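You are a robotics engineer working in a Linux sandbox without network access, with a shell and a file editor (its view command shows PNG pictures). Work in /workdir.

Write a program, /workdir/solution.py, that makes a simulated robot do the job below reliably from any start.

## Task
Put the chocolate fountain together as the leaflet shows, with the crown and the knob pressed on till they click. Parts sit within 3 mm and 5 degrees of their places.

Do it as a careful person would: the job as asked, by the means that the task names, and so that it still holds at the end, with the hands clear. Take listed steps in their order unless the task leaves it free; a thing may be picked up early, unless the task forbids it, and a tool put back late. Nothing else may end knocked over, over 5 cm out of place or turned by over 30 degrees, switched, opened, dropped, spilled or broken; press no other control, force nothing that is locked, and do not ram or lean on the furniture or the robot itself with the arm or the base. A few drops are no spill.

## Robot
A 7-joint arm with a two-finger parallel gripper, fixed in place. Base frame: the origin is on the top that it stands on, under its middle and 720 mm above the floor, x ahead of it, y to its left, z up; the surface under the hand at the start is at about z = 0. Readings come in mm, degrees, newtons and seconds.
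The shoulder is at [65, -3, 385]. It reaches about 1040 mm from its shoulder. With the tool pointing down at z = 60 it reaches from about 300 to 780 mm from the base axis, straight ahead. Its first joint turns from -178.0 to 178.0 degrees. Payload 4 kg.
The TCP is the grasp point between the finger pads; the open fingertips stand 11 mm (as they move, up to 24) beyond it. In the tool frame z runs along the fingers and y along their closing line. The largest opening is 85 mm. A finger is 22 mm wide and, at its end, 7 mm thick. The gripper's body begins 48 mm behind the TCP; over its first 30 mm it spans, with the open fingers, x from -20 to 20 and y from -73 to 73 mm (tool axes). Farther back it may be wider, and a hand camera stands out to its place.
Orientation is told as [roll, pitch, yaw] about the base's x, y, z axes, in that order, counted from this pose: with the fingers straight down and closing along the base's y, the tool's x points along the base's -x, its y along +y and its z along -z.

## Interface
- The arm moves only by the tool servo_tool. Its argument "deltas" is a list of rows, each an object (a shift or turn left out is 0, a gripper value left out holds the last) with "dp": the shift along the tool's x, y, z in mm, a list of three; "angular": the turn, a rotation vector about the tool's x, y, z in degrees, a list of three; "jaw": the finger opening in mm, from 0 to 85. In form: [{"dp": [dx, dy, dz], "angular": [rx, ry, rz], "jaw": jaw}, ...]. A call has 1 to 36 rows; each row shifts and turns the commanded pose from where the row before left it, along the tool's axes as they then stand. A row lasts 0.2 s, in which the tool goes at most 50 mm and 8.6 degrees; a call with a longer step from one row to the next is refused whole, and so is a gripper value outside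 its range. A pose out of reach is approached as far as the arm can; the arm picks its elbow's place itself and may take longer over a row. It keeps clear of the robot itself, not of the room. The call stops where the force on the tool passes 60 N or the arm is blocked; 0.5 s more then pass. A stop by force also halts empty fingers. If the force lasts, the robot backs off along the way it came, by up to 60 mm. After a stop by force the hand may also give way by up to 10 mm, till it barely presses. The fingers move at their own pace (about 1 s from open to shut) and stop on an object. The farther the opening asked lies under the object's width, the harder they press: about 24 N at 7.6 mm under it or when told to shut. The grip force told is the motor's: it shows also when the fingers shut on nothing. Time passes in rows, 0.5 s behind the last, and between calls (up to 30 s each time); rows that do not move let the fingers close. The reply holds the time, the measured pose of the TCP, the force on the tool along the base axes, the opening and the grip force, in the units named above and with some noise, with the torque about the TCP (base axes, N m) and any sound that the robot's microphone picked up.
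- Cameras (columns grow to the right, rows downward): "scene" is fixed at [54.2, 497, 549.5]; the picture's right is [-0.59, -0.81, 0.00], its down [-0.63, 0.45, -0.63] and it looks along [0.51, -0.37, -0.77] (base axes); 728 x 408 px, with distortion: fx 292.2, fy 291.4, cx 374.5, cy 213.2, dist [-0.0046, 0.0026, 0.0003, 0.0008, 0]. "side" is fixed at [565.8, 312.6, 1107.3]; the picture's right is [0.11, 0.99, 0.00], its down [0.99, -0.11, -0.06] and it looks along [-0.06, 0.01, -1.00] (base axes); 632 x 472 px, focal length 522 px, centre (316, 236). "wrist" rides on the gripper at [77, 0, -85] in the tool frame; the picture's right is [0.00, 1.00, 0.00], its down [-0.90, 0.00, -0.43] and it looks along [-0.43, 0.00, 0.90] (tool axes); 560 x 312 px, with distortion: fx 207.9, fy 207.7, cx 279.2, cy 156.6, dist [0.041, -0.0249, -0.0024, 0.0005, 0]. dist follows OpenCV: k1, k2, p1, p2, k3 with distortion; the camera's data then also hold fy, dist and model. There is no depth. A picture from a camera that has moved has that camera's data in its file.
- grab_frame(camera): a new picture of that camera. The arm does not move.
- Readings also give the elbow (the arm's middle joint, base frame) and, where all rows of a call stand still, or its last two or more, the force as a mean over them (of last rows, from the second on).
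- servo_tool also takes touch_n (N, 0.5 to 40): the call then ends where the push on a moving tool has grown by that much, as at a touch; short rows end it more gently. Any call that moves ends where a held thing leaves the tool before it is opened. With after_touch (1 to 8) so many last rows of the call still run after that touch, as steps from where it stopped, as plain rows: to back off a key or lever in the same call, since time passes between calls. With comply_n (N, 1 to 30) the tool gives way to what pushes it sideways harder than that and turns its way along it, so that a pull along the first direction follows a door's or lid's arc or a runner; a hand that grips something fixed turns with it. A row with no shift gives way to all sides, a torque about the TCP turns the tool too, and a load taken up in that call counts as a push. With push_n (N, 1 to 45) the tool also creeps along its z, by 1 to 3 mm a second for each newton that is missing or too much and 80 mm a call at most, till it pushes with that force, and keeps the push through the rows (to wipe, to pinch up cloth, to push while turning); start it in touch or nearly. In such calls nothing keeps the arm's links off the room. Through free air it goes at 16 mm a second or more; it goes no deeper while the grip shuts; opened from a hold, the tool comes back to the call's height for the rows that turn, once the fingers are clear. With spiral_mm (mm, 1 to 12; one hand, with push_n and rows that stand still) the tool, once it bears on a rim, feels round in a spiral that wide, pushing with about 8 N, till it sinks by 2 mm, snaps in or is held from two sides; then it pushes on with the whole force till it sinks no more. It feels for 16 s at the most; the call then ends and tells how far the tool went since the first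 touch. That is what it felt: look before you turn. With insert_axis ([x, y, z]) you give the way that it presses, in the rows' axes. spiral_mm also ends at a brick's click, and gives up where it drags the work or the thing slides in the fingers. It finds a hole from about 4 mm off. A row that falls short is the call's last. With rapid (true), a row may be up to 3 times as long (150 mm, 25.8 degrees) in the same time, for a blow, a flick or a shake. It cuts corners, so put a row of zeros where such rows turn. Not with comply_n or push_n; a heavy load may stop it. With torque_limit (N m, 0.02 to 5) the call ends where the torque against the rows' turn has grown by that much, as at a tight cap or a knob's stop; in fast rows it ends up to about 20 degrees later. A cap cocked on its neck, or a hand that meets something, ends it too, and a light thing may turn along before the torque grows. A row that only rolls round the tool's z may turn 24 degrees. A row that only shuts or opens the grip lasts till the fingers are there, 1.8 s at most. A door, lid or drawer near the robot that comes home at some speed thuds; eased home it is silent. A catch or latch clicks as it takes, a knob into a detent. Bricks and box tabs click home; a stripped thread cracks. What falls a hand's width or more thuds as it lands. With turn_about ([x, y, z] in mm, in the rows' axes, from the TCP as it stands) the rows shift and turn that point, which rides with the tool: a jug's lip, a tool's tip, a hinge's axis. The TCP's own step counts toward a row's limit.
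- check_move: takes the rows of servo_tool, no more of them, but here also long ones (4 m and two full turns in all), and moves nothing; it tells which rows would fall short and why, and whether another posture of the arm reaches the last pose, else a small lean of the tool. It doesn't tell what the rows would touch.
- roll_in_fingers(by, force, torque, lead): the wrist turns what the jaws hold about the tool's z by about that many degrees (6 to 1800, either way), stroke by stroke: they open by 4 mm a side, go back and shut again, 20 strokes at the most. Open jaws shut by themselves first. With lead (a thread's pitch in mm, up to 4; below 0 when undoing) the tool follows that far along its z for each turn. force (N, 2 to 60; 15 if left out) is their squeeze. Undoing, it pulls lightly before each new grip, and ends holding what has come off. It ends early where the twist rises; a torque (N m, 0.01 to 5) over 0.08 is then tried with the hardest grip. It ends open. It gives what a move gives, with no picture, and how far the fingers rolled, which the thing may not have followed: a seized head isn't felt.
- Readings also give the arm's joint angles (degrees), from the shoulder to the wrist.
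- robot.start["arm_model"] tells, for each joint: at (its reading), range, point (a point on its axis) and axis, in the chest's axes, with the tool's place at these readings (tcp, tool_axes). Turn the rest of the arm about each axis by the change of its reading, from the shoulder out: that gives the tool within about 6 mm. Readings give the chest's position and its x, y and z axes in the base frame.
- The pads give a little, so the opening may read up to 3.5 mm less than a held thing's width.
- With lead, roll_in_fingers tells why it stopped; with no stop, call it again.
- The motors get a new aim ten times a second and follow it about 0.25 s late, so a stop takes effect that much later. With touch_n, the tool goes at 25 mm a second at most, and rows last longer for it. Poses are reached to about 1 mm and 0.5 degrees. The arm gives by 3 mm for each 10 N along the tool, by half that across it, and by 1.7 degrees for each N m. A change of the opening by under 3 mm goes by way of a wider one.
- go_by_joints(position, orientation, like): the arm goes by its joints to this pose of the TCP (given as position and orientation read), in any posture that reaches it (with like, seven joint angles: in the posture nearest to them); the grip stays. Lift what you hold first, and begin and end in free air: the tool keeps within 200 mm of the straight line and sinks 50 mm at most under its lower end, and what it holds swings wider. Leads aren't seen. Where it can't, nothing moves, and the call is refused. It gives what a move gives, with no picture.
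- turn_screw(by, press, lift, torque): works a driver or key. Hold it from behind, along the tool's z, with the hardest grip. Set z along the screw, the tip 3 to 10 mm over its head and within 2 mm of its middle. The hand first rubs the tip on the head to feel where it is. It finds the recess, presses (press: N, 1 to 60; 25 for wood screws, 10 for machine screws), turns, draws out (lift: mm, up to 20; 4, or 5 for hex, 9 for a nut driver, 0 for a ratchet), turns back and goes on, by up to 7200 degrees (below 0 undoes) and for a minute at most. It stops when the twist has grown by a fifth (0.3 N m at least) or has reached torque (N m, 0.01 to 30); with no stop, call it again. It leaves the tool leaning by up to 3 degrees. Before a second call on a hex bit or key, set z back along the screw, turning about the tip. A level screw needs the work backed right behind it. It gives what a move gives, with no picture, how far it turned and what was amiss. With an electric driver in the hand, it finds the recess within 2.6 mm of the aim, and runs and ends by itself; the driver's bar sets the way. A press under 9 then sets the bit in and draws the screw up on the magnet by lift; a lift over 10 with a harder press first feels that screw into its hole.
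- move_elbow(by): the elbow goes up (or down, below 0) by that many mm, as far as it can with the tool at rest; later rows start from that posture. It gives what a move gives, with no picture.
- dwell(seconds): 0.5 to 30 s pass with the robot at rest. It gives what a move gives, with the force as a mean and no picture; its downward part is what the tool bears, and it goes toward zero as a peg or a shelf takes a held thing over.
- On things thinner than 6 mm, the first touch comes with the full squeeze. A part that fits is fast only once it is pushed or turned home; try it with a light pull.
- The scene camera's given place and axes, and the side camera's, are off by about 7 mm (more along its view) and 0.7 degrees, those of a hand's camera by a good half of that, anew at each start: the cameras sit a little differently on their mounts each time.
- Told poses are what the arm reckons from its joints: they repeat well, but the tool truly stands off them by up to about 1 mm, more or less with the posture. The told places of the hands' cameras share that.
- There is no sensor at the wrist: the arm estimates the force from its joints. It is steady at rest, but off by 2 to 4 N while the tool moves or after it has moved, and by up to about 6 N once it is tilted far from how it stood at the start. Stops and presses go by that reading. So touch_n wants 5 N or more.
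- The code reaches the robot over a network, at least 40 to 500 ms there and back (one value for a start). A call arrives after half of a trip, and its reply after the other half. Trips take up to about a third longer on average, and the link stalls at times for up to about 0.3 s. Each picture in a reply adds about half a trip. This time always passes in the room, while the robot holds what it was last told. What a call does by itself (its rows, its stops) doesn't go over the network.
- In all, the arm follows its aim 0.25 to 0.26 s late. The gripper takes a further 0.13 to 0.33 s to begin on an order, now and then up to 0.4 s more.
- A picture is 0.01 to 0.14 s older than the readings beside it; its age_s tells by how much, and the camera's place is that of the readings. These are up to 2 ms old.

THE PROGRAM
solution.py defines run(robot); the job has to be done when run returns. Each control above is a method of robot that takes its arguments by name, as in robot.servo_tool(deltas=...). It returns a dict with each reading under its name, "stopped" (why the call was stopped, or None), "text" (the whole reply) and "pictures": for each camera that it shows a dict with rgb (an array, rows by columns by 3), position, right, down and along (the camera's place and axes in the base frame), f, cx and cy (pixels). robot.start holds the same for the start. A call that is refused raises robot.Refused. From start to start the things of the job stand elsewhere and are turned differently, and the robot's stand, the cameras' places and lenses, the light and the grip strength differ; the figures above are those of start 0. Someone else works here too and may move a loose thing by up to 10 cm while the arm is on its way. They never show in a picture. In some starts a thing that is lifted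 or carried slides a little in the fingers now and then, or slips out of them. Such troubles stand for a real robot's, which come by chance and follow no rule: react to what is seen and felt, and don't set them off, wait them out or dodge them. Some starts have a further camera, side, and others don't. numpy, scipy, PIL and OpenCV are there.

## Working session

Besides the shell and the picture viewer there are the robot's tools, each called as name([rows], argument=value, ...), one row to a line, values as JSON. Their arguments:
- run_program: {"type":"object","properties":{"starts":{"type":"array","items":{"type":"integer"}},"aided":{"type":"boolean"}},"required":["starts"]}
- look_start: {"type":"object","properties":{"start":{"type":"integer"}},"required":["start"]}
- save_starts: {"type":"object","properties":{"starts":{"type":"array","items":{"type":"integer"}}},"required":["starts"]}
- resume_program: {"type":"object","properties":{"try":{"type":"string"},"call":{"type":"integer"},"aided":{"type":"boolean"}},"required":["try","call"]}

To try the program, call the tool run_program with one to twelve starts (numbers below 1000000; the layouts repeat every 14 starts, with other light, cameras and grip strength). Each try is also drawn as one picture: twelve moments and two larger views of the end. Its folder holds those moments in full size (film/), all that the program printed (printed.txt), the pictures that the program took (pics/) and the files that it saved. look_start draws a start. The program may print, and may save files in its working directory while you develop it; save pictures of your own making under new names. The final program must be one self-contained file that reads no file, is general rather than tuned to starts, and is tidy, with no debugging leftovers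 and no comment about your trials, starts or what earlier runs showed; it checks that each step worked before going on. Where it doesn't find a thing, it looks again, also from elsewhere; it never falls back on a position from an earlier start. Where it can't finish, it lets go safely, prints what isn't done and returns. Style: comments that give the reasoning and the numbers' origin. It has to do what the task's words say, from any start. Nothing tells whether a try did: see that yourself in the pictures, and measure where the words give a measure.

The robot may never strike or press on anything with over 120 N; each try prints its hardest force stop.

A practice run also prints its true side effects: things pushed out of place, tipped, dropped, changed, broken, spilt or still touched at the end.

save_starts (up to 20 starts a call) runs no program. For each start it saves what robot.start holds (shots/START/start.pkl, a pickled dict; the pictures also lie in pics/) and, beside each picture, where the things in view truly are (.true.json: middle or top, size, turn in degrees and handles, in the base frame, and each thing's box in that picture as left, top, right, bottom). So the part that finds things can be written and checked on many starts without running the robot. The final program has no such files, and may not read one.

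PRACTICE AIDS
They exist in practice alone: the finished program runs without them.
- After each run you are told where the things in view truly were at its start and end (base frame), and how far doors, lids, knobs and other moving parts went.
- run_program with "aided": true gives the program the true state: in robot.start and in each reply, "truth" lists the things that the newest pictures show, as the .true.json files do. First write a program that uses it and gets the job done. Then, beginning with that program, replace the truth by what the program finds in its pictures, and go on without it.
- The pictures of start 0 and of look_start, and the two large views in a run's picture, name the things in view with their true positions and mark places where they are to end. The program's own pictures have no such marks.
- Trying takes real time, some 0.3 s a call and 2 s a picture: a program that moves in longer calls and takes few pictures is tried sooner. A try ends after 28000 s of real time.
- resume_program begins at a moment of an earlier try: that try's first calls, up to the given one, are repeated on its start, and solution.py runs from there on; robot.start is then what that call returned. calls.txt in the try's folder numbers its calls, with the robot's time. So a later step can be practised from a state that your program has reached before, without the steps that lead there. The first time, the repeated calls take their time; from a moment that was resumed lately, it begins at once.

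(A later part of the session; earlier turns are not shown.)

```bash
cd /workdir; cut -c1-190 runs/010_start0/log.txt | head -120; sed -n 40,60p dev/final.py
```

```text
  #1 t1 step[0.0 0.0 49.9] {'jaw': 85} p[284.4 415.0 380.3] err[0.0 -0.2 0.3] [0.1 0.0 0.0] F[1 -0 1] w85.1  
  #3 LOOK
  #4 t9 step[0.0 0.0 11.7] {'pace': 48} p[383.6 603.6 278.9] err[-0.2 -0.7 0.9] [0.1 0.4 -0.0] F[1 0 -2] w85.1  
  #5 t12 step[46.3 22.7 -0.9] {'pace': 48, 'jaw': None} p[429.8 627.0 277.7] err[-0.1 0.7 -0.3] [0.3 -0.1 0.2] F[1 -1 0] w85.1  
  #6 LOOK
  #7 t16 step[-8.9 -246.1 0.3] {'pace': 48, 'jaw': None} p[420.7 381.1 278.6] err[-0.2 0.2 0.6] [0.3 0.2 -0.1] F[0 0 1] w85.1  [55 29 13 94 -9 48 6]
  #8 LOOK
  #9 t19 step[19.3 -243.3 -0.6] {'pace': 48, 'jaw': None} p[439.8 137.2 278.0] err[-0.2 -0.6 0.0] [-0.0 -0.3 -0.2] F[-0 1 -0] w85.1  [23 21 5 106 -2 53 72]
  #10 LOOK
  #11 t23 step[45.8 -77.2 30.5] {'pace': 48, 'jaw': None} p[485.9 60.7 307.7] err[0.3 0.7 -0.8] [-0.1 0.4 0.1] F[1 0 0] w85.1  
  #12 LOOK
MOUNT [0.63 -1.79 1.11 -0.05 0.43 -0.02]
      fit basin [10, 12] q0.80 n389 sh1.00 [370.1 55.4 8.2] tilt[0.0 0.0] d[-2.9 -1.6 0.2] TRUE[370.0 55.0] z[9.0, 45.0] yaw0.0 tilt0
      fit basin [10, 12] q0.56 n387 sh1.00 [368.3 53.7 -0.1] tilt[0.0 0.0] d[-4.7 -3.3 0.6] TRUE[370.0 55.0] z[9.0, 45.0] yaw0.0 tilt0
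      fit basin [10, 12] q0.80 n389 sh1.00 [370.0 55.4 8.4] tilt[0.4 -0.0] d[-3.0 -1.6 0.4] TRUE[370.0 55.0] z[9.0, 45.0] yaw0.0 tilt0
      fit largest tier [3, 6] q0.66 n396 sh1.00 [344.8 573.8 7.8] tilt[0.0 0.0] d[-0.2 -1.2 -0.2] TRUE[345.0 573.0] z[9.0, 34.0] yaw7.0 tilt0
      fit largest tier [3, 6] q0.53 n391 sh1.00 [343.8 572.3 -0.1] tilt[0.0 0.0] d[-1.2 -2.7 0.6] TRUE[345.0 573.0] z[9.0, 34.0] yaw7.0 tilt0
      fit largest tier [3, 6] q0.67 n397 sh1.00 [344.6 573.4 6.7] tilt[0.6 -0.1] d[-0.4 -1.6 -1.3] TRUE[345.0 573.0] z[9.0, 34.0] yaw7.0 tilt0
      fit large tier [3, 6] q0.68 n336 sh1.00 [474.0 718.8 7.8] tilt[0.0 0.0] d[-1.0 -0.2 -0.2] TRUE[474.0 718.0] z[9.0, 34.0] yaw7.0 tilt0
      fit large tier [3, 6] q0.65 n333 sh1.00 [476.1 720.6 -0.3] tilt[0.0 0.0] d[1.1 1.6 0.4] TRUE[474.0 718.0] z[9.0, 34.0] yaw7.0 tilt0
      fit large tier [3, 6] q0.71 n338 sh1.00 [475.0 719.6 4.2] tilt[-0.6 -0.4] d[-0.0 0.6 -3.8] TRUE[474.0 718.0] z[9.0, 34.0] yaw7.0 tilt0
      fit small tier [3, 6] q0.49 n291 sh1.00 [488.7 581.5 8.0] tilt[0.0 0.0] d[-2.3 -1.5 -0.0] TRUE[491.0 581.0] z[9.0, 34.0] yaw7.0 tilt0
      fit small tier [3, 6] q0.49 n284 sh1.00 [490.1 579.6 -0.6] tilt[0.0 0.0] d[-0.9 -3.4 0.1] TRUE[491.0 581.0] z[9.0, 34.0] yaw7.0 tilt0
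      fit small tier [3, 6] q0.55 n278 sh1.00 [488.8 581.4 8.0] tilt[3.7 -0.4] d[-2.2 -1.6 -0.0] TRUE[491.0 581.0] z[9.0, 34.0] yaw7.0 tilt0
      fit base [8] q0.49 n180 sh1.00 [348.0 336.1 -0.7] tilt[0.0 0.0] d[-1.0 -0.9 -0.0] yaw0.0 TRUE[348.4 337.0] z[0.0, 85.0] yaw-9.0 tilt0
      fit base [8] q0.68 n181 sh1.00 [348.3 336.1 -0.7] tilt[0.0 0.0] d[0.3 0.0 -0.0] yaw-8.5 TRUE[348.4 337.0] z[0.0, 85.0] yaw-9.0 tilt0
      fit tower [12, 10] q0.57 n258 sh1.00 [515.2 -37.6 8.3] tilt[0.0 0.0] d[0.2 -0.6 0.3] TRUE[515.0 -38.0] z[9.0, 174.0] yaw0.0 tilt0
      fit tower [12, 10] q0.32 n252 sh1.00 [514.3 -39.8 -0.6] tilt[0.0 0.0] d[-0.7 -2.8 0.1] TRUE[515.0 -38.0] z[9.0, 174.0] yaw0.0 tilt0
      fit tower [12, 10] q0.58 n258 sh1.00 [515.3 -37.0 8.8] tilt[-0.1 -0.2] d[0.3 -0.0 0.8] TRUE[515.0 -38.0] z[9.0, 174.0] yaw0.0 tilt0
      fit smallest tier [3, 6] q0.57 n242 sh1.00 [322.8 711.9 8.0] tilt[0.0 0.0] d[-0.2 -3.1 0.0] TRUE[324.0 712.0] z[9.0, 34.0] yaw7.0 tilt0
      fit smallest tier [3, 6] q0.54 n238 sh1.00 [320.1 713.5 -0.6] tilt[0.0 0.0] d[-2.9 -1.5 0.1] TRUE[324.0 712.0] z[9.0, 34.0] yaw7.0 tilt0
      fit smallest tier [3, 6] q0.60 n240 sh1.00 [322.5 711.9 7.0] tilt[1.0 1.4] d[-0.5 -3.1 -1.0] TRUE[324.0 712.0] z[9.0, 34.0] yaw7.0 tilt0
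      fit crown [10, 12] q0.55 n191 sh1.00 [515.1 98.4 8.0] tilt[0.0 0.0] d[-1.9 -0.6 -0.0] TRUE[515.0 98.0] z[9.0, 33.0] yaw0.0 tilt0
      fit crown [10, 12] q0.42 n187 sh1.00 [515.3 97.6 -0.5] tilt[0.0 0.0] d[-1.7 -1.4 0.2] TRUE[515.0 98.0] z[9.0, 33.0] yaw0.0 tilt0
      fit crown [10, 12] q0.55 n191 sh1.00 [515.3 98.7 6.6] tilt[0.0 -1.5] d[-1.7 -0.3 -1.4] TRUE[515.0 98.0] z[9.0, 33.0] yaw0.0 tilt0
      fit knob [10, 12] q0.75 n48 sh1.00 [514.9 165.6 8.0] tilt[0.0 0.0] d[-0.1 -1.4 -0.0] TRUE[515.0 165.0] z[9.0, 28.0] yaw0.0 tilt0
      fit knob [10, 12] q0.44 n48 sh1.00 [513.7 167.8 -0.7] tilt[0.0 0.0] d[-1.3 0.8 -0.0] TRUE[515.0 165.0] z[9.0, 28.0] yaw0.0 tilt0
      fit knob [10, 12] q0.74 n48 sh1.00 [515.0 165.7 7.9] tilt[-0.2 -0.2] d[-0.0 -1.3 -0.1] TRUE[515.0 165.0] z[9.0, 28.0] yaw0.0 tilt0
      fit auger [12, 10] q0.57 n87 sh1.00 [514.9 33.1 8.2] tilt[0.0 0.0] d[-0.1 -1.9 0.2] TRUE[515.0 33.0] z[9.0, 175.0] yaw0.0 tilt0
      fit auger [12, 10] q0.37 n83 sh1.00 [514.9 33.4 -0.7] tilt[0.0 0.0] d[-0.1 -1.6 -0.0] TRUE[515.0 33.0] z[9.0, 175.0] yaw0.0 tilt0
      fit auger [12, 10] q0.58 n87 sh1.00 [515.0 33.8 8.6] tilt[-0.1 -0.2] d[-0.0 -1.2 0.6] TRUE[515.0 33.0] z[9.0, 175.0] yaw0.0 tilt0
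  #13 t45 step[-115.8 -5.3 -29.7] {'pace': 48, 'jaw': None} p[370.0 55.1 277.5] err[-0.1 -0.3 -0.5] [0.2 -0.3 -0.0] F[2 0 1] w85.1  [48 13 46 122 -13 49 -70]
  #14 t47 step[0.1 0.3 -174.3] {} p[370.4 55.9 103.5] err[0.3 0.5 0.3] [-0.2 0.3 0.2] F[1 0 1] w85.1  [24 38 19 132 -44 16 -41]
  #15 LOOK
  #16 t50 step[0.0 0.0 174.5] {'pace': 48} p[370.4 54.6 278.5] err[0.0 -1.3 0.5] [0.2 -0.3 -0.1] F[0 -2 -1] w85.1  [49 13 47 122 -13 50 -69]
  #17 t53 step[-0.3 0.8 -0.5] {'pace': 48, 'jaw': None} p[369.7 56.0 277.9] err[-0.4 0.6 -0.1] [-0.2 -0.1 0.1] F[-0 -1 -1] w85.1  
  #18 t55 step[0.4 -0.6 -174.7] {} p[370.8 55.7 103.6] err[0.7 0.3 0.4] [-0.1 -0.1 0.1] F[-1 -0 -0] w85.1  [18 37 10 132 -28 13 33]
  #19 LOOK
  #20 t58 step[0.0 0.0 174.4] {'pace': 48} p[370.4 55.6 278.2] err[-0.4 -0.1 0.2] [0.2 -0.3 -0.1] F[0 -0 -0] w85.1  [34 11 29 122 -7 48 14]
  #21 t61 step[-0.3 -0.2 -0.2] {'pace': 48, 'jaw': None} p[370.4 55.8 277.7] err[0.3 0.4 -0.3] [-0.2 -0.4 -0.2] F[0 -2 -0] w85.1  
  #22 t63 step[-0.3 -0.4 -174.5] {} p[370.8 55.9 103.8] err[0.7 0.5 0.6] [-0.0 0.1 0.3] F[1 -0 1] w85.1  [14 37 5 132 -14 12 109]
  #23 LOOK
MOUNT [0.51 -2.82 1.61 -0.20 0.40 -0.05]
FETCH basin
  #25 t67 step[0.0 0.0 174.2] {'pace': 48} p[369.7 54.9 278.3] err[-1.1 -1.0 0.3] [0.1 -0.2 -0.0] F[0 -1 -1] w85.1  [23 11 16 121 -4 48 100]
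  #26 t71 step[0.4 0.5 -0.3] {'pace': 48, 'jaw': 85} p[370.5 55.7 277.8] err[0.4 0.3 -0.2] [0.4 0.2 -0.1] F[1 0 -0] w85.1  
  #27 LOOK
      fit basin [27] q0.82 n196 sh1.00 [369.7 55.6 7.9] tilt[0.0 0.0] d[-0.4 0.2 -0.1] TRUE[370.0 55.0] z[9.0, 45.0] yaw0.0 tilt0
      fit basin [27] q0.53 n196 sh1.00 [367.1 57.7 -0.5] tilt[0.0 0.0] d[-3.0 2.3 0.2] TRUE[370.0 55.0] z[9.0, 45.0] yaw0.0 tilt0
      fit basin [27] q0.83 n196 sh1.00 [370.0 55.7 8.2] tilt[-0.8 -0.6] d[-0.1 0.3 -0.1] TRUE[370.0 55.0] z[9.0, 45.0] yaw0.0 tilt0
  #28 t74 step[-0.8 -0.1 -191.3] {'jaw': 43.6} p[369.1 55.5 85.6] err[-0.6 -0.1 -0.9] [0.1 0.0 0.1] F[-0 -1 1] w44.0  [15 40 8 132 -32 9 32]
  #29 LOOK
      fit basin [29] q0.65 n162 sh0.81 [369.3 55.1 7.8] tilt[0.0 0.0] d[-0.4 -0.5 -0.2] TRUE[370.0 55.0] z[9.0, 45.0] yaw0.0 tilt0
      fit basin [29] q0.30 n162 sh0.81 [362.7 59.7 -0.1] tilt[0.0 0.0] d[-7.0 4.1 0.6] TRUE[370.0 55.0] z[9.0, 45.0] yaw0.0 tilt0
      fit basin [29] q0.65 n162 sh0.81 [369.3 55.1 7.6] tilt[0.3 -0.1] d[-0.4 -0.5 -0.2] TRUE[370.0 55.0] z[9.0, 45.0] yaw0.0 tilt0
      fit basin [27, 29] q0.73 n357 sh1.00 [369.4 55.3 7.9] tilt[0.0 0.0] d[0.1 0.2 -0.1] TRUE[370.0 55.0] z[9.0, 45.0] yaw0.0 tilt0
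      fit basin [27, 29] q0.39 n360 sh1.00 [369.6 56.6 -0.2] tilt[0.0 0.0] d[0.3 1.5 0.5] TRUE[370.0 55.0] z[9.0, 45.0] yaw0.0 tilt0
      fit basin [27, 29] q0.72 n358 sh1.00 [369.4 55.2 7.6] tilt[0.3 0.2] d[0.0 0.1 -0.2] TRUE[370.0 55.0] z[9.0, 45.0] yaw0.0 tilt0
  #30 t77 step[0.3 -0.2 -37.1] {'pace': 10, 'touch': 10} p[369.8 55.7 49.1] err[0.4 0.4 0.6] [0.2 -0.1 0.1] F[0 -2 1] w44.0  
  #31 t79 step[-0.4 -0.4 -12.6] {'pace': 5, 'touch': 10} p[369.4 54.9 36.0] err[-0.0 -0.4 -0.5] [-0.2 0.2 -0.4] F[-0 -0 0] w44.0  
  #32 LOOK
      fit basin [32] q0.49 n131 sh0.63 [369.5 55.2 7.5] tilt[0.0 0.0] d[0.1 -0.1 -0.5] TRUE[370.0 55.0] z[9.0, 45.0] yaw0.0 tilt0
      fit basin [32] q0.18 n129 sh0.62 [368.0 60.2 -0.5] tilt[0.0 0.0] d[-1.4 4.9 0.2] TRUE[370.0 55.0] z[9.0, 45.0] yaw0.0 tilt0
      fit basin [32] q0.49 n131 sh0.63 [369.5 55.1 7.5] tilt[0.1 -0.0] d[0.0 -0.1 -0.4] TRUE[370.0 55.0] z[9.0, 45.0] yaw0.0 tilt0
      fit basin [29, 32] q0.56 n293 sh0.81 [369.4 55.1 7.7] tilt[0.0 0.0] d[-0.1 -0.1 -0.3] TRUE[370.0 55.0] z[9.0, 45.0] yaw0.0 tilt0
      fit basin [29, 32] q0.21 n294 sh0.82 [370.3 55.1 -0.3] tilt[0.0 0.0] d[0.8 -0.0 0.4] TRUE[370.0 55.0] z[9.0, 45.0] yaw0.0 tilt0
      fit basin [29, 32] q0.58 n293 sh0.81 [369.3 55.1 7.6] tilt[0.3 -0.0] d[-0.1 -0.1 0.1] TRUE[370.0 55.0] z[9.0, 45.0] yaw0.0 tilt0
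  #33 grip 0 w25.9 g24.0 moved[0.0 0.1 0.8] F[0 1 2]
  #34 t84 step[0.0 0.0 25.0] {'pace': 8} p[369.8 55.7 61.8] err[0.4 0.7 0.0] [-0.1 -0.0 0.0] F[-1 -1 -3] w25.9  
TAKEN basin az 10 [0.1 0.0 29.1] tilt[-0.2 0.1]
  #35 t86 step[0.0 0.0 220.3] {'pace': 32} p[369.4 54.6 282.0] err[-0.4 -1.1 -0.1] [0.0 0.0 0.0] F[0 -0 -3] w25.9  [40 12 35 121 -8 50 10]
  #36 t88 step[47.3 93.6 0.1] {'pace': 32, 'jaw': None} p[416.7 149.1 281.8] err[0.0 0.9 -0.3] [-0.1 -0.4 0.0] F[-1 -1 -1] w25.9  [46 20 30 109 -12 54 10]
  #37 LOOK
      fit base [37] q0.86 n71 sh0.41 [346.7 337.6 -0.8] tilt[0.0 0.0] d[-1.6 1.5 -0.0] yaw-8.5 TRUE[348.4 337.0] z[0.0, 85.0] yaw-9.0 tilt0
  #38 t91 step[-70.1 188.5 0.3] {'pace': 32, 'jaw': None} p[346.5 337.4 282.5] err[-0.1 -0.2 0.4] [0.1 -0.1 0.3] F[1 -1 -2] w25.9  [67 26 26 99 -13 58 -17]
  #39 t94 step[0.1 0.2 -149.2] {'pace': 25, 'touch': None} p[346.8 337.4 133.7] err[0.2 -0.2 0.4] [-0.0 0.1 -0.2] F[1 -1 -2] w25.9  [62 41 19 107 -22 36 -10]
  #40 LOOK
      fit basin [40] q0.46 n136 sh0.65 [347.3 337.8 105.5] tilt[0.1 -0.0] d[0.5 0.4 0.9] TRUE[347.0 337.0] z[105.0, 142.0] yaw9.0 tilt0
      fit basin [40] q0.42 n136 sh0.65 [345.8 337.3 105.0] tilt[0.7 -0.1] d[-1.0 -0.1 0.3] TRUE[347.0 337.0] z[105.0, 142.0] yaw9.0 tilt0
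Traceback (most recent call last):
  File "solution.py", line 1052, in run
    try: _run(_Rob(robot))
         ~~~~^^^^^^^^^^^^^
  File "solution.py", line 986, in run
    Job(robot).run()
    ~~~~~~~~~~~~~~^^
  File "solution.py", line 981, in run
    self.install(self.fetch(name))
    ~~~~~~~~~~~~^^^^^^^^^^^^^^^^^^
  File "solution.py", line 946, in install
    if self.line_up(azimuth, step.stations):
       ~~~~~~~~~~~~^^^^^^^^^^^^^^^^^^^^^^^^
  File "solution.py", line 913, in line_up
    self.measure_held(picture)
    ~~~~~~~~~~~~~~~~~^^^^^^^^^
  File "solution.py", line 1018, in g
    r = f(self, *a, **k)
  File "solution.py", line 887, in measure_held
    fit = fits[fits[1].quality > fits[0].quality + 0.05]
          ~~~~^^^^^^^^^^^^^^^^^^^^^^^^^^^^^^^^^^^^^^^^^^
TypeError: list indices must be integers or slices, not numpy.bool



def turn_between(a, b):
    """The shortest turn (rotation vector, degrees) that brings the unit vector a onto b."""
    normal = np.cross(a, b)
    return normal * angle_between(a, b) / max(np.linalg.norm(normal), 1e-9)


def angle_between(a, b):
    return np.degrees(np.arctan2(np.linalg.norm(np.cross(a, b)), a @ b))


def heading(azimuth):
    return np.array([np.cos(np.radians(azimuth)), np.sin(np.radians(azimuth)), 0.0])


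def azimuth_of(vector):
    return np.degrees(np.arctan2(vector[1], vector[0]))


def wrap(angle, period=360):
```

```bash
cd /workdir; cat src/p1_geom.py src/p3_vision.py src/p3z_shapes.py
```

```text
from dataclasses import dataclass

import cv2
import numpy as np
from scipy.spatial.transform import Rotation

UP = np.array([0.0, 0.0, 1.0])


class Pose:
    """A place p and the axes R (as columns) of a frame."""

    def __init__(self, p, R=np.eye(3)):
        self.p, self.R = np.array(p, float), np.array(R, float)

    def __call__(self, points):
        return np.asarray(points, float) @ self.R.T + self.p

    def __mul__(self, other):
        return Pose(self(other.p), self.R @ other.R)

    def inverse(self):
        return Pose(-self.p @ self.R, self.R.T)

    def shifted(self, by):
        return Pose(self.p + by, self.R)

    def turned(self, by, about=None):
        """Turned by a rotation vector (degrees, outer axes) about a point, or about its own place."""
        about = self.p if about is None else about
        return Pose(about + turn(by) @ (self.p - about), turn(by) @ self.R)

    @property
    def axis(self):
        return self.R[:, 2]


def turn(vector):
    return Rotation.from_rotvec(np.array(vector, float), degrees=True).as_matrix()


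def turn_between(a, b):
    """The shortest turn (rotation vector, degrees) that brings the unit vector a onto b."""
    normal = np.cross(a, b)
    return normal * angle_between(a, b) / max(np.linalg.norm(normal), 1e-9)


def angle_between(a, b):
    return np.degrees(np.arctan2(np.linalg.norm(np.cross(a, b)), a @ b))


def heading(azimuth):
    return np.array([np.cos(np.radians(azimuth)), np.sin(np.radians(azimuth)), 0.0])


def azimuth_of(vector):
    return np.degrees(np.arctan2(vector[1], vector[0]))


def wrap(angle, period=360):
    return (angle + period / 2) % period - period / 2


def flat_distance(a, b):
    return np.linalg.norm((np.asarray(a) - b)[..., :2], axis=-1)


def fingertip(width):
    """How far the fingertips stand beyond the TCP: they swing on 57 mm links, from 11 (open) to 24."""
    return 24 - 57 + np.sqrt(57 ** 2 - (width / 2 - 6) ** 2)


def finger_blocks(width):
    """Corner points (tool frame) of convex blocks that enclose the fingers and the palm."""
    y, z = width / 2, fingertip(width)
    outlines = [(11, [(y, z), (y + 7.5, z), (y + 14, z - 38), (y, z - 38)]),
                (19.5, [(y + 1, z - 42), (y + 10, z - 37), (y + 20, z - 48), (22, -80), (6, -74)]),
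                (13, [(y + 2, z - 38), (y + 14, z - 38), (y + 32, z - 48), (70, -85), (20, -85)]),
                (30, [(0, -63), (30, -63), (30, -90), (0, -90)])]
    return [np.array([(a * half, side * y, z) for y, z in outline for a in (-1, 1)])
            for half, outline in outlines for side in (-1, 1)]


def turn_from(a, b):
    """The turn (rotation vector, degrees, outer axes) that brings the axes a onto b."""
    return Rotation.from_matrix(b @ a.T).as_rotvec(degrees=True)


class Picture:
    """One picture of the wrist camera; `mount` is that camera's error on the hand (3 shifts, 3 turns)."""

    def __init__(self, data, tool, width, mount):
        self.tool, self.width = tool, width
        u, _, vt = np.linalg.svd(np.array([data['right'], data['down'], data['along']], float).T)
        self.told = Pose(data['position'], u @ vt)
        self.focal = np.array([data['f'], data.get('fy', data['f'])])
        self.centre = np.array([data['cx'], data['cy']])
        self.dist = np.array(data.get('dist', np.zeros(5)), float)
        rgb = cv2.GaussianBlur(data['rgb'].astype(np.float32), (0, 0), 0.6)
        self.rgb = rgb / np.median(rgb)  # so that bright and dim rooms look alike
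        # Each pixel's edge, as a vector at twice the edge's angle (so that its sign doesn't count).
        gx, gy = (cv2.Sobel(self.rgb, -1, *order) / 8 for order in ((1, 0), (0, 1)))
        power = np.sum(gx * gx + gy * gy, 2) + (0.05 * (self.rgb.mean(2) + 0.3)) ** 2
        self.grain = np.dstack([np.sum(gx * gx - gy * gy, 2), np.sum(2 * gx * gy, 2)]) / power[..., None]
        self.grain = cv2.GaussianBlur(self.grain, (0, 0), 0.7)
        self.set_mount(mount)

    def set_mount(self, mount):
        self.camera = self.told * Pose(mount[:3], turn(mount[3:]))
        self.free = np.zeros(self.rgb.shape[:2], np.uint8)
        self.free[4:-4, 4:-4] = 1
        for block in finger_blocks(self.width):
            hull = cv2.convexHull(self.project(self.tool(block), distort=False).astype(np.int32))
            cv2.fillConvexPoly(self.free, hull, 0)
        self.free = cv2.erode(self.free, np.ones((4, 4), np.uint8))

    def project(self, points, camera=None, distort=True):
        q = (camera or self.camera).inverse()(points)
        xy = q[..., :2] / np.maximum(q[..., 2:], 1.0)
        if distort:
            k1, k2, p1, p2, k3 = self.dist
            x, y = xy[..., 0], xy[..., 1]
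            r2 = np.minimum(x * x + y * y, 2.6)  # the lens model holds only out to the picture's corners
            gain = 1 + r2 * (k1 + r2 * (k2 + r2 * k3))
            near = r2 < 2.6
            xy = np.stack([x * gain + near * (2 * p1 * x * y + p2 * (r2 + 2 * x * x)),
                           y * gain + near * (2 * p2 * x * y + p1 * (r2 + 2 * y * y))], -1)
        return np.clip(xy * self.focal + self.centre, -3000, 3000)

    def sample(self, layer, uv, mode=cv2.INTER_LINEAR):
        uv = np.asarray(uv, np.float32)
        rows = uv.reshape(len(uv), -1, 2)
        return cv2.remap(layer, rows, None, mode).reshape(uv.shape[:-1] + layer.shape[2:])

    def shows(self, uv):
        return self.sample(self.free, uv, cv2.INTER_NEAREST) > 0


class Shape:
    """A part that is round about its z axis, with the origin in the middle of its underside.

    section: (radius, height) corners of its cut, which hides what lies behind it.
    rings: (radius, height) of the circles that show as edges.
    sides: pairs of such corners; the cone between them shows as a silhouette.
    """

    def __init__(self, section, rings, sides=()):
        self.section = np.array(section, float)
        self.section[:, 1] += 1e-3 * np.arange(len(section))  # so that no face is exactly flat
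        self.rings, self.sides = rings, sides
        self.radius, self.height = np.max(section, axis=0)

    def hides(self, points, eye):
        """Which points (own frame) lie behind the part: each ray to the eye is cut with each cone."""
        ray = eye - points
        ray /= np.linalg.norm(ray, axis=1, keepdims=True)
        (r0, z0), (r1, z1) = self.section[:-1].T, self.section[1:].T
        slope = (r1 - r0) / (z1 - z0)
        at, grow = r0 + slope * (points[:, 2:] - z0), slope * ray[:, 2:]
        a = np.sum(ray[:, :2] ** 2, 1)[:, None] - grow ** 2
        b = np.sum(ray[:, :2] * points[:, :2], 1)[:, None] - at * grow
        c = np.sum(points[:, :2] ** 2, 1)[:, None] - at ** 2
        hidden = np.zeros(len(points), bool)
        with np.errstate(all='ignore'):
            for sign in (-1, 1):
                t = (-b + sign * np.sqrt(b * b - a * c)) / a
                along = (points[:, 2:] + t * ray[:, 2:] - z0) / (z1 - z0)
                hidden |= np.any((t > 1.5) & (along >= 0) & (along <= 1), axis=1)
        return hidden

    def edges(self, eye):
        """Points on the edges as seen from the eye (own frame), their directions, and which edge each is on."""
        spacing = np.linalg.norm(eye - UP * self.height / 2) / 70  # about 3 pixels
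        points, tangents = [], []
        for r, z in self.rings:
            a = np.linspace(0, 2 * np.pi, int(np.clip(2 * np.pi * r / spacing, 16, 90)), endpoint=False)
            points.append(np.c_[r * np.cos(a), r * np.sin(a), z + 0 * a])
            tangents.append(np.c_[-np.sin(a), np.cos(a), 0 * a])
        for (r0, z0), (r1, z1) in self.sides:
            # The rays graze the cone where its radius, continued to the eye's height, is the eye's foot.
            graze = (r0 + (r1 - r0) * (eye[2] - z0) / (z1 - z0)) / max(np.hypot(eye[0], eye[1]), 1e-6)
            line = np.zeros((0, 6))
            for sign in (-1, 1) if abs(graze) < 0.95 else ():
                out = heading(azimuth_of(eye) + sign * np.degrees(np.arccos(graze)))
                a, b = r0 * out + z0 * UP, r1 * out + z1 * UP
                seen = np.linalg.norm(np.cross(b - a, eye - a)) / np.linalg.norm(eye - a)
                s = np.linspace(0, 1, int(seen / spacing) + 3)[1:-1, None]
                line = np.r_[line, np.c_[a + s * (b - a), 0 * s + (b - a) / np.linalg.norm(b - a)]]
            points.append(line[:, :3])
            tangents.append(line[:, 3:])
        label = np.repeat(np.arange(len(points)), [len(p) for p in points])
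        return np.concatenate(points), np.concatenate(tangents), label


class Base(Shape):
    """The motor housing, and the console that stands out from it along its x: a box with rounded edges."""

    FRONT, SIDE, TOP, ROUND = 137.3, 35.5, 29.7, 8.0

    def edges(self, eye):
        points, tangents, label = super().edges(eye)
        x, y = self.FRONT - self.ROUND, self.SIDE - self.ROUND
        for z, up in ((self.TOP - self.ROUND, UP), (self.ROUND, -UP)):
            for a, b, out in (((78, y, z), (x, y, z), heading(90)), ((78, -y, z), (x, -y, z), heading(-90)),
                              ((x, -y, z), (x, y, z), heading(0))):
                a, b = np.array(a), np.array(b)
                normal = np.cross(b - a, eye - a)
                normal *= np.sign(normal @ out) / np.linalg.norm(normal)
                if normal @ up > 0:  # the rays graze this edge's rounding
                    s = np.linspace(0.05, 0.95, 20)[:, None]
                    points = np.r_[points, a + s * (b - a) + self.ROUND * normal]
                    tangents = np.r_[tangents, 0 * s + (b - a) / np.linalg.norm(b - a)]
                    label = np.r_[label, np.full(len(s), -1)]
        return points, tangents, label


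class Trace:
    """A part's visible edge points in one picture, and the picture's edges along the normal of each."""

    STEP = 0.5  # pixels

    def __init__(self, shape, pose, picture, reach, others=()):
        self.picture = picture
        points, tangents, label = shape.edges(pose.inverse()(picture.camera.p))
        uv = picture.project(pose(points))
        along = picture.project(pose(points + 0.1 * tangents)) - uv
        seen = ~shape.hides(points, pose.inverse()(picture.camera.p))
        whole = max(seen.sum(), 1)
        seen &= picture.shows(uv)
        for body, at in others:
            seen &= ~body.hides(at.inverse()(pose(points)), at.inverse()(picture.camera.p))
        self.share = seen.sum() / whole
        along = along[seen] / np.maximum(np.linalg.norm(along[seen], axis=1, keepdims=True), 1e-9)
        self.points, self.label, self.uv = points[seen], label[seen], uv[seen]
        self.normal = along[:, ::-1] * [1, -1]
        self.offsets = np.arange(-np.ceil(reach) - 2, np.ceil(reach) + 2.1, self.STEP)
        self.strength = np.zeros((len(self.uv), len(self.offsets)))
        if len(self.uv):
            grid = (self.uv[:, None, None] + self.offsets[:, None, None] * self.normal[:, None, None]
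                    + np.array([-1.5, 0, 1.5])[:, None] * along[:, None, None])
            tone = picture.sample(picture.rgb, grid, cv2.INTER_CUBIC)
            across = np.linalg.norm(np.gradient(tone.mean(2), self.STEP, axis=1), axis=2)
            lengthwise = np.linalg.norm(tone[:, :, 2] - tone[:, :, 0], axis=2) / 3
            self.strength = across * picture.shows(grid[:, :, 1])
            grain = 0.035 * (tone.mean((2, 3)) + 0.3)
            # An edge counts as far as it stands out from the grain and runs the right way.
            self.merit = self.strength ** 2 / (self.strength ** 2 + (3 * lengthwise) ** 2 + grain ** 2)
            self.peak = np.zeros_like(self.strength, bool)
            s = self.strength
            self.peak[:, 1:-1] = (s[:, 1:-1] > s[:, :-2]) & (s[:, 1:-1] >= s[:, 2:]) & (s[:, :-2] * s[:, 2:] > 0)
        else:
            self.merit, self.peak = self.strength, self.strength > 0

    def shift(self, pose, camera=None):
        """How far (pixels) each point lies along its normal when the part has this pose."""
        return np.sum((self.picture.project(pose(self.points), camera) - self.uv) * self.normal, 1)

    def match(self, shift, spread):
        """For each point the best edge near its shifted place: the edge's offset and its merit."""
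        score = self.peak * self.merit * np.exp(-0.5 * ((self.offsets - shift[:, None]) / spread) ** 2)
        rows, k = np.arange(len(score)), np.clip(score.argmax(1), 1, len(self.offsets) - 2)
        a, b, c = (self.strength[rows, k + d] for d in (-1, 0, 1))
        fine = np.clip(0.5 * (c - a) / np.maximum(2 * b - a - c, 1e-9), -0.5, 0.5)
        return self.offsets[k] + fine * self.STEP, self.merit[rows, k] * (score[rows, k] > 0.003)


def tier(rim, collar):
    bore = collar - 3.45
    return Shape([(bore, 0), (rim, 0), (rim - 1.5, 3), (0.4 * collar + 0.6 * rim, 11), (collar, 16), (collar, 25), (bore, 25), (bore, 16)],
                 [(rim, -0.3), (rim - 0.9, 3.4), (collar, 25), (bore, 25)])


SHAPES = {
    'base': Base([(74, 0), (74, 6), (71, 8), (67, 53), (66, 59), (7.7, 59), (7.7, 70), (4, 71), (4, 85), (0, 85)],
                  [(66.05, 59), (67.1, 53.6)]),
    'basin': Shape([(8, 0), (62, 0), (76, 12), (86.5, 35.8), (83.2, 35.8), (74, 14), (60, 4), (13, 4), (13, 11), (8, 11), (8, 0)],
                   [(86.5, 35.8), (83.1, 35.9), (7.8, 11.4)]),
    'auger': Shape([(0, 0), (8.5, 0), (8.5, 16), (11, 18), (11, 128), (5, 130), (5, 165.5), (0, 165.5)],
                   [(4.3, 165.6), (8.8, 0)], [((5.1, 136), (5.1, 165)), ((12, 20), (12, 126)), ((9, 0), (9, 14))]),
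    'tower': Shape([(13.5, 0), (27, 0), (27, 49), (24.5, 51), (24.5, 77), (22, 79), (22, 105), (19.5, 107), (19.5, 133), (17, 135), (16.55, 164.8), (13.45, 164.8), (13.5, 0)],
                   [(16.55, 164.8), (13.45, 164.8), (19.3, 133.5), (21.85, 105.5), (24.4, 77.5), (27.1, 48.8), (27, -0.3)],
                   [((16.9, 135), (16.9, 165)), ((19.4, 107), (19.4, 133)), ((21.9, 79), (21.9, 105)), ((24.4, 51), (24.4, 77)), ((26.9, 0), (26.9, 49))]),
    'largest tier': tier(62, 27.9), 'large tier': tier(53, 25.4), 'small tier': tier(44, 22.9), 'smallest tier': tier(35, 20.4),
    'crown': Shape([(17.5, 0), (20, 0), (20, 12), (26.8, 23.8), (24.3, 24), (15.8, 13), (13.5, 13), (13.5, 8), (17.5, 8), (17.5, 0)],
                   [(26.8, 23.7), (24.25, 24.1), (15.8, 13.1), (13.45, 13), (20.25, 0)], [((20.1, 0), (20.1, 12))]),
    'knob': Shape([(0, 0), (13, 0), (13, 12), (11.8, 18.4), (0, 18.4)], [(11.8, 18.4), (12.9, 0)], [((13.1, 0), (13.1, 12))]),
}
BOARD = 8.0
```

```bash
cd /workdir; cat src/p4_fit.py src/p5_arm.py
```

```text
def freedom(shift, tilt=(0, 0, 0), axes=np.eye(3)):
    """The ways a pose may be off, as rows of shift (mm) and turn (degrees), each one standard deviation."""
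    rows = np.diag([*shift, *tilt]).astype(float) @ np.kron(np.eye(2), axes.T)
    return rows[np.any(rows != 0, axis=1)]


class Fit:
    """The pose near a guess at which a shape's edges lie on the edges of the pictures.

    quality is the share of the visible outline that lies on an edge, count the number of its points.
    """

    def __init__(self, shape, guess, pictures, ways, others=(), pivot=None):
        pivot = guess.p if pivot is None else pivot

        def place(q):
            return guess.turned(q @ ways[:, 3:], pivot).shifted(q @ ways[:, :3])

        def trace(q, reach):
            traces = [Trace(shape, place(q), picture, reach, others) for picture in pictures]
            traces = [t for t in traces if len(t.uv) >= 5]
            return traces, [np.stack([t.shift(place(q + d)) for d in np.eye(len(q)) * 0.02], 1) / 0.02 for t in traces]

        q = np.zeros(len(ways))
        self.pose, self.quality, self.count, self.traces = guess, 0.0, 0, []
        traces, slopes = trace(q, 0)
        if not traces:
            return
        # Reflections make false edges, so the pose is first sought among random tries, in narrowing rounds.
        spread = max(np.percentile(np.linalg.norm(s, axis=1), 80) for s in slopes)
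        tries = np.random.default_rng(0).normal(size=(min(60 * 3 ** (len(q) - 1), 2000), len(q)))
        tries[0], scale = 0, 1.0
        while scale * spread > 0.6:
            traces, slopes = trace(q, min(2.5 * scale * spread + 1, 30))
            score = -1.0 * np.sum((q + scale * tries) ** 2, 1)
            for t, slope in zip(traces, slopes):
                width = max(0.2 * scale * spread, 0.7)
                blur = np.exp(-0.5 * ((t.offsets - t.offsets[:, None]) / width) ** 2)
                merit = np.max((t.merit * t.peak)[:, :, None] * blur, axis=1)
                k = np.rint((scale * tries @ slope.T - t.offsets[0]) / t.STEP).astype(int)
                score += merit[np.arange(len(merit)), np.clip(k, 0, len(t.offsets) - 1)].sum(1)
            q, scale = q + scale * tries[score.argmax()], scale * 0.45
        # Then by least squares on the nearest edges, with less and less weight for those that stay off.
        for tolerance in (1.2, 0.8, 0.6, 0.5):
            traces, slopes = trace(q, 2)
            normal, pull = np.eye(len(q)), -q
            for t, slope in zip(traces, slopes):
                offset, merit = t.match(np.zeros(len(slope)), 1.5 * tolerance)
                weight = merit / (1 + (offset / tolerance) ** 2) ** 2 / EDGE_NOISE ** 2
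                normal, pull = normal + slope.T * weight @ slope, pull + slope.T @ (weight * offset)
            q = q + np.linalg.solve(normal, pull)
        self.pose = place(q)
        self.traces, _ = trace(q, 2)
        if self.traces:
            offset, merit = np.concatenate([t.match(np.zeros(len(t.uv)), 0.8) for t in self.traces], 1)
            self.quality, self.count = np.mean(merit * np.exp(-0.5 * (offset / 0.7) ** 2)), len(merit)


EDGE_NOISE = 0.8  # pixels; more than a single edge scatters, because neighbouring points err alike


def scan(shape, rest, pictures, low, high, slack=0):
    """Likely poses, best first, of a shape that lies like `rest` anywhere in the rectangle from low to high.

    Every 2 mm the outline is laid over each picture's edges. It is worked out afresh only for each 40 mm tile.
    """
    tiles = np.ceil((np.array(high) - low) / 40).astype(int)
    within = np.stack(np.meshgrid(*[np.arange(-19, 20, 2)] * 2, indexing='ij'), -1)
    total, weight = np.zeros(tiles * 20), np.zeros(tiles * 20)
    for picture in pictures:
        score, share = np.zeros(total.shape, np.float32), np.zeros(total.shape, np.float32)
        for i, j in np.ndindex(*tiles):
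            pose = Pose([low[0] + 40 * i + 20, low[1] + 40 * j + 20, rest.p[2]], rest.R)
            middle = pose(UP * shape.height / 2)
            if np.linalg.norm(middle - picture.camera.p) > 520 or angle_between(middle - picture.camera.p, picture.camera.axis) > 55:
                continue
            eye = pose.inverse()(picture.camera.p)
            points, tangents, label = shape.edges(eye)
            keep = np.flatnonzero((label >= 0) & ~shape.hides(points, eye))
            keep = keep[::len(keep) // 70 + 1]
            points = pose(points[keep])
            uv = picture.project(points)
            du, dv = (picture.project(points + 0.1 * tangents[keep] @ pose.R.T) - uv).T
            wanted = np.c_[dv * dv - du * du, -2 * du * dv] / np.maximum(du * du + dv * dv, 1e-12)[:, None]
            slope = np.stack([picture.project(points + d) - picture.project(points - d) for d in np.eye(3)[:2]]) / 2
            uv = uv + np.tensordot(within, slope, 1)
            seen = picture.shows(uv)
            tile = np.s_[20 * i:20 * i + 20, 20 * j:20 * j + 20]
            score[tile] = np.mean(np.sum(picture.sample(picture.grain, uv) * wanted, -1) * seen, -1)
            share[tile] = seen.mean(-1)
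        total += cv2.dilate(score, np.ones((slack + 1, slack + 1), np.uint8))
        weight += share
    score = cv2.GaussianBlur(total / (weight + 0.4), (0, 0), 0.3 * slack + 0.3)
    peaks = np.argwhere((score == cv2.dilate(score, np.ones((9, 9), np.uint8))) & (score > 0.05))
    peaks = peaks[np.argsort(-score[tuple(peaks.T)])]
    return [(score[i, j], Pose([low[0] + 2 * i + 1, low[1] + 2 * j + 1, rest.p[2]], rest.R)) for i, j in peaks]


def calibrate(sightings, mount):
    """The camera's error on the hand, such that each part stands at one place in all pictures of it.

    sightings: for each part its shape, its pose and the pictures that show it there.
    """
    traces = []
    for k, (shape, pose, pictures) in enumerate(sightings):
        for picture in pictures:
            fit = Fit(shape, pose, [picture], freedom((4, 4, 3)))
            if fit.quality > 0.42 and fit.traces[0].share > 0.6:
                traces.append((k, fit.traces[0]))
    poses = [pose for _, pose, _ in sightings]
    matches = [t.match(np.zeros(len(t.uv)), 0.8) for _, t in traces]
    size = 6 + 2 * len(poses)
    prior = np.r_[1 / np.array([4, 4, 5, 0.4, 0.4, 0.4]) ** 2, np.full(size - 6, 1e-3)]  # as the task states it
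    for tolerance in (8, 4, 2, 1, 0.7, 0.7):
        normal, pull = np.diag(prior), -prior * np.r_[mount, np.zeros(size - 6)]
        for (k, t), (offset, merit) in zip(traces, matches):
            camera = t.picture.told * Pose(mount[:3], turn(mount[3:]))
            shift = t.shift(poses[k], camera)
            slope = np.zeros((len(shift), size))
            for i, d in enumerate(np.eye(6) * 0.01):
                slope[:, i] = (t.shift(poses[k], camera * Pose(d[:3], turn(d[3:]))) - shift) / 0.01
            for i, d in enumerate(np.eye(3)[:2] * 0.01):
                slope[:, 6 + 2 * k + i] = (t.shift(poses[k].shifted(d), camera) - shift) / 0.01
            weight = merit / (1 + ((offset - shift) / tolerance) ** 2) ** 2 / EDGE_NOISE ** 2
            normal, pull = normal + slope.T * weight @ slope, pull + slope.T @ (weight * (offset - shift))
        step = np.linalg.solve(normal, pull)
        mount = mount + step[:6]
        poses = [pose.shifted([*d, 0]) for pose, d in zip(poses, step[6:].reshape(-1, 2))]
    return mount, poses, np.sqrt(np.diag(np.linalg.inv(normal))[:6])


def brightness(shape, pose, picture):
    """How much whiter a part is than what lies round it: the ratio in their darkest colour."""
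    eye = pose.inverse()(picture.camera.p)
    across = np.cross(UP, eye) / max(np.hypot(eye[0], eye[1]), 1e-6)
    middle = np.linspace(0.3, 1, 12)[:, None] * shape.height * UP
    levels = []
    for offsets in (np.array([-2, 0, 2]), np.array([-1, 1]) * (shape.radius + 6)):
        uv = picture.project(pose(middle[:, None] + offsets[:, None] * across)).reshape(-1, 2)
        levels.append(picture.sample(picture.rgb, uv)[picture.shows(uv)].min(1))
    return np.percentile(levels[0], 25) / np.median(levels[1]) if min(map(len, levels)) > 3 else 0.0


def board_turn(pictures, near):
    """The direction of the blue board's sides (degrees, -45 to 45), from its outline seen from above."""
    grid = near + np.stack([*np.meshgrid(*[np.arange(-300, 300, 2.0)] * 2, indexing='ij'), np.zeros((300, 300))], -1)
    votes = np.zeros(grid.shape[:2])
    for picture in pictures:
        uv = picture.project(grid)
        red, green, blue = picture.sample(picture.rgb, uv).transpose(2, 0, 1)
        votes += picture.shows(uv) * np.where((blue > 1.4 * red) & (blue > 1.15 * green), 1, -1)
    mask = cv2.morphologyEx((votes > 0).astype(np.uint8), cv2.MORPH_OPEN, np.ones((5, 5), np.uint8))
    outlines, _ = cv2.findContours(mask, cv2.RETR_EXTERNAL, cv2.CHAIN_APPROX_NONE)
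    if not outlines:
        return 0.0
    return wrap(-cv2.minAreaRect(max(outlines, key=cv2.contourArea))[2], 90)


class Trouble(Exception):
    """A step did not work out; the message says how."""


def hand(azimuth, lean=0):
    """Tool axes with the camera's side toward the azimuth; a lean swings the fingers out under the camera."""
    return turn(UP * azimuth) @ turn([0, -lean, 0]) @ np.diag([1.0, -1.0, -1.0])


class Arm:
    """Moves, grip and pictures. Each move is reckoned from the measured pose, so errors don't add up."""

    def __init__(self, robot):
        self.robot, self.mount, self.heard = robot, np.zeros(6), ''
        self.read(robot.start)
        self.axes = self.tool.R  # the commanded axes, in which the rows are given

    def read(self, reply):
        self.tool = Pose(reply['position'], Rotation.from_euler('xyz', reply['orientation'], True).as_matrix() @ hand(180))
        self.width, self.stopped = reply['width'], reply.get('stopped')
        self.heard += str(reply.get('heard') or '')

    def rows(self, shift, spin, pace):
        """Rows for a straight move, eased in and out, and the commanded axes after them."""
        full = max(np.linalg.norm(shift) / pace, np.linalg.norm(spin) / 8.0, 0.01)  # a row turns 8.6 degrees at most
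        shares = np.r_[0.4, np.ones(int(np.ceil(full - 0.8))), 0.4] if full > 1 else np.ones(1)
        rows, axes = [], self.axes
        for share in shares / shares.sum():
            rows.append({'dp': (share * shift @ axes).tolist(), 'angular': (share * spin @ axes).tolist()})
            axes = turn(share * spin) @ axes
        return rows, axes

    def step(self, shift, spin=np.zeros(3), pace=40, jaw=None, touch=None):
        """Move by a shift and a turn (base axes), at `pace` mm a row. Tells whether it got to the end."""
        rows, axes = self.rows(np.array(shift, float), spin, pace)
        if jaw is not None:
            rows[0]['jaw'] = jaw
        for first in range(0, len(rows), 36):
            self.read(self.robot.servo_tool(deltas=rows[first:first + 36], **({'touch_n': touch} if touch else {})))
            if self.stopped:
                break
        self.axes = axes
        if np.linalg.norm(turn_from(axes, self.tool.R)) > 2.5:
            self.axes = self.tool.R
        return not self.stopped

    def go(self, goal, **options):
        return self.step(goal.p - self.tool.p, turn_from(self.tool.R, goal.R), **options)

    def reaches(self, poses):
        """Whether the arm can go through these poses in straight lines."""
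        rows, last = [], self.tool
        for pose in poses:
            rows.append({'dp': last.inverse()(pose.p).tolist(), 'angular': (turn_from(last.R, pose.R) @ last.R).tolist()})
            last = pose
        return 'would fall short' not in self.robot.check_move(deltas=rows)

    def swing_to(self, goal):
        """Go there by the joints, into the posture with the elbow up and the wrist untwisted."""
        angles = Rotation.from_matrix(goal.R @ hand(180).T).as_euler('xyz', True)
        bearing = azimuth_of(goal.p - SHOULDER)
        like = [bearing, 25, 0, 100, 0, 45, 0]
        self.read(self.robot.go_by_joints(position=goal.p.tolist(), orientation=angles.tolist(), like=like))
        self.axes = self.tool.R if self.stopped else goal.R

    def grip(self, opening):
        self.read(self.robot.servo_tool(deltas=[{'jaw': opening}]))

    def look(self):
        return Picture(self.robot.grab_frame(camera='wrist')['pictures']['wrist'], self.tool, self.width, self.mount)


def box_points(x, y, z):
    return np.stack(np.meshgrid(*[np.linspace(a, b, int((b - a) / 14) + 2) for a, b in (x, y, z)]), -1).reshape(-1, 3)


SHOULDER = np.array([62.0, 0.0, 385.0])
WRIST = 310.0  # from the TCP back to the wrist joint
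CAMERA = Pose([77, 0, -85], np.array([[0, 1, 0], [-0.903, 0, -0.43], [-0.43, 0, 0.903]]).T)
# The hand behind the fingers (tool frame): knuckles, body and wrist, camera, and the boxes on the flange.
HAND_BODY = np.concatenate([box_points((-20, 20), (-73, 73), (-95, -35)), box_points((-45, 45), (-45, 45), (-330, -78)),
                            box_points((38, 98), (-30, 30), (-125, -84)), box_points((38, 85), (-50, 50), (-180, -125)),
                            box_points((-62, -38), (-30, 30), (-135, -85))])
```

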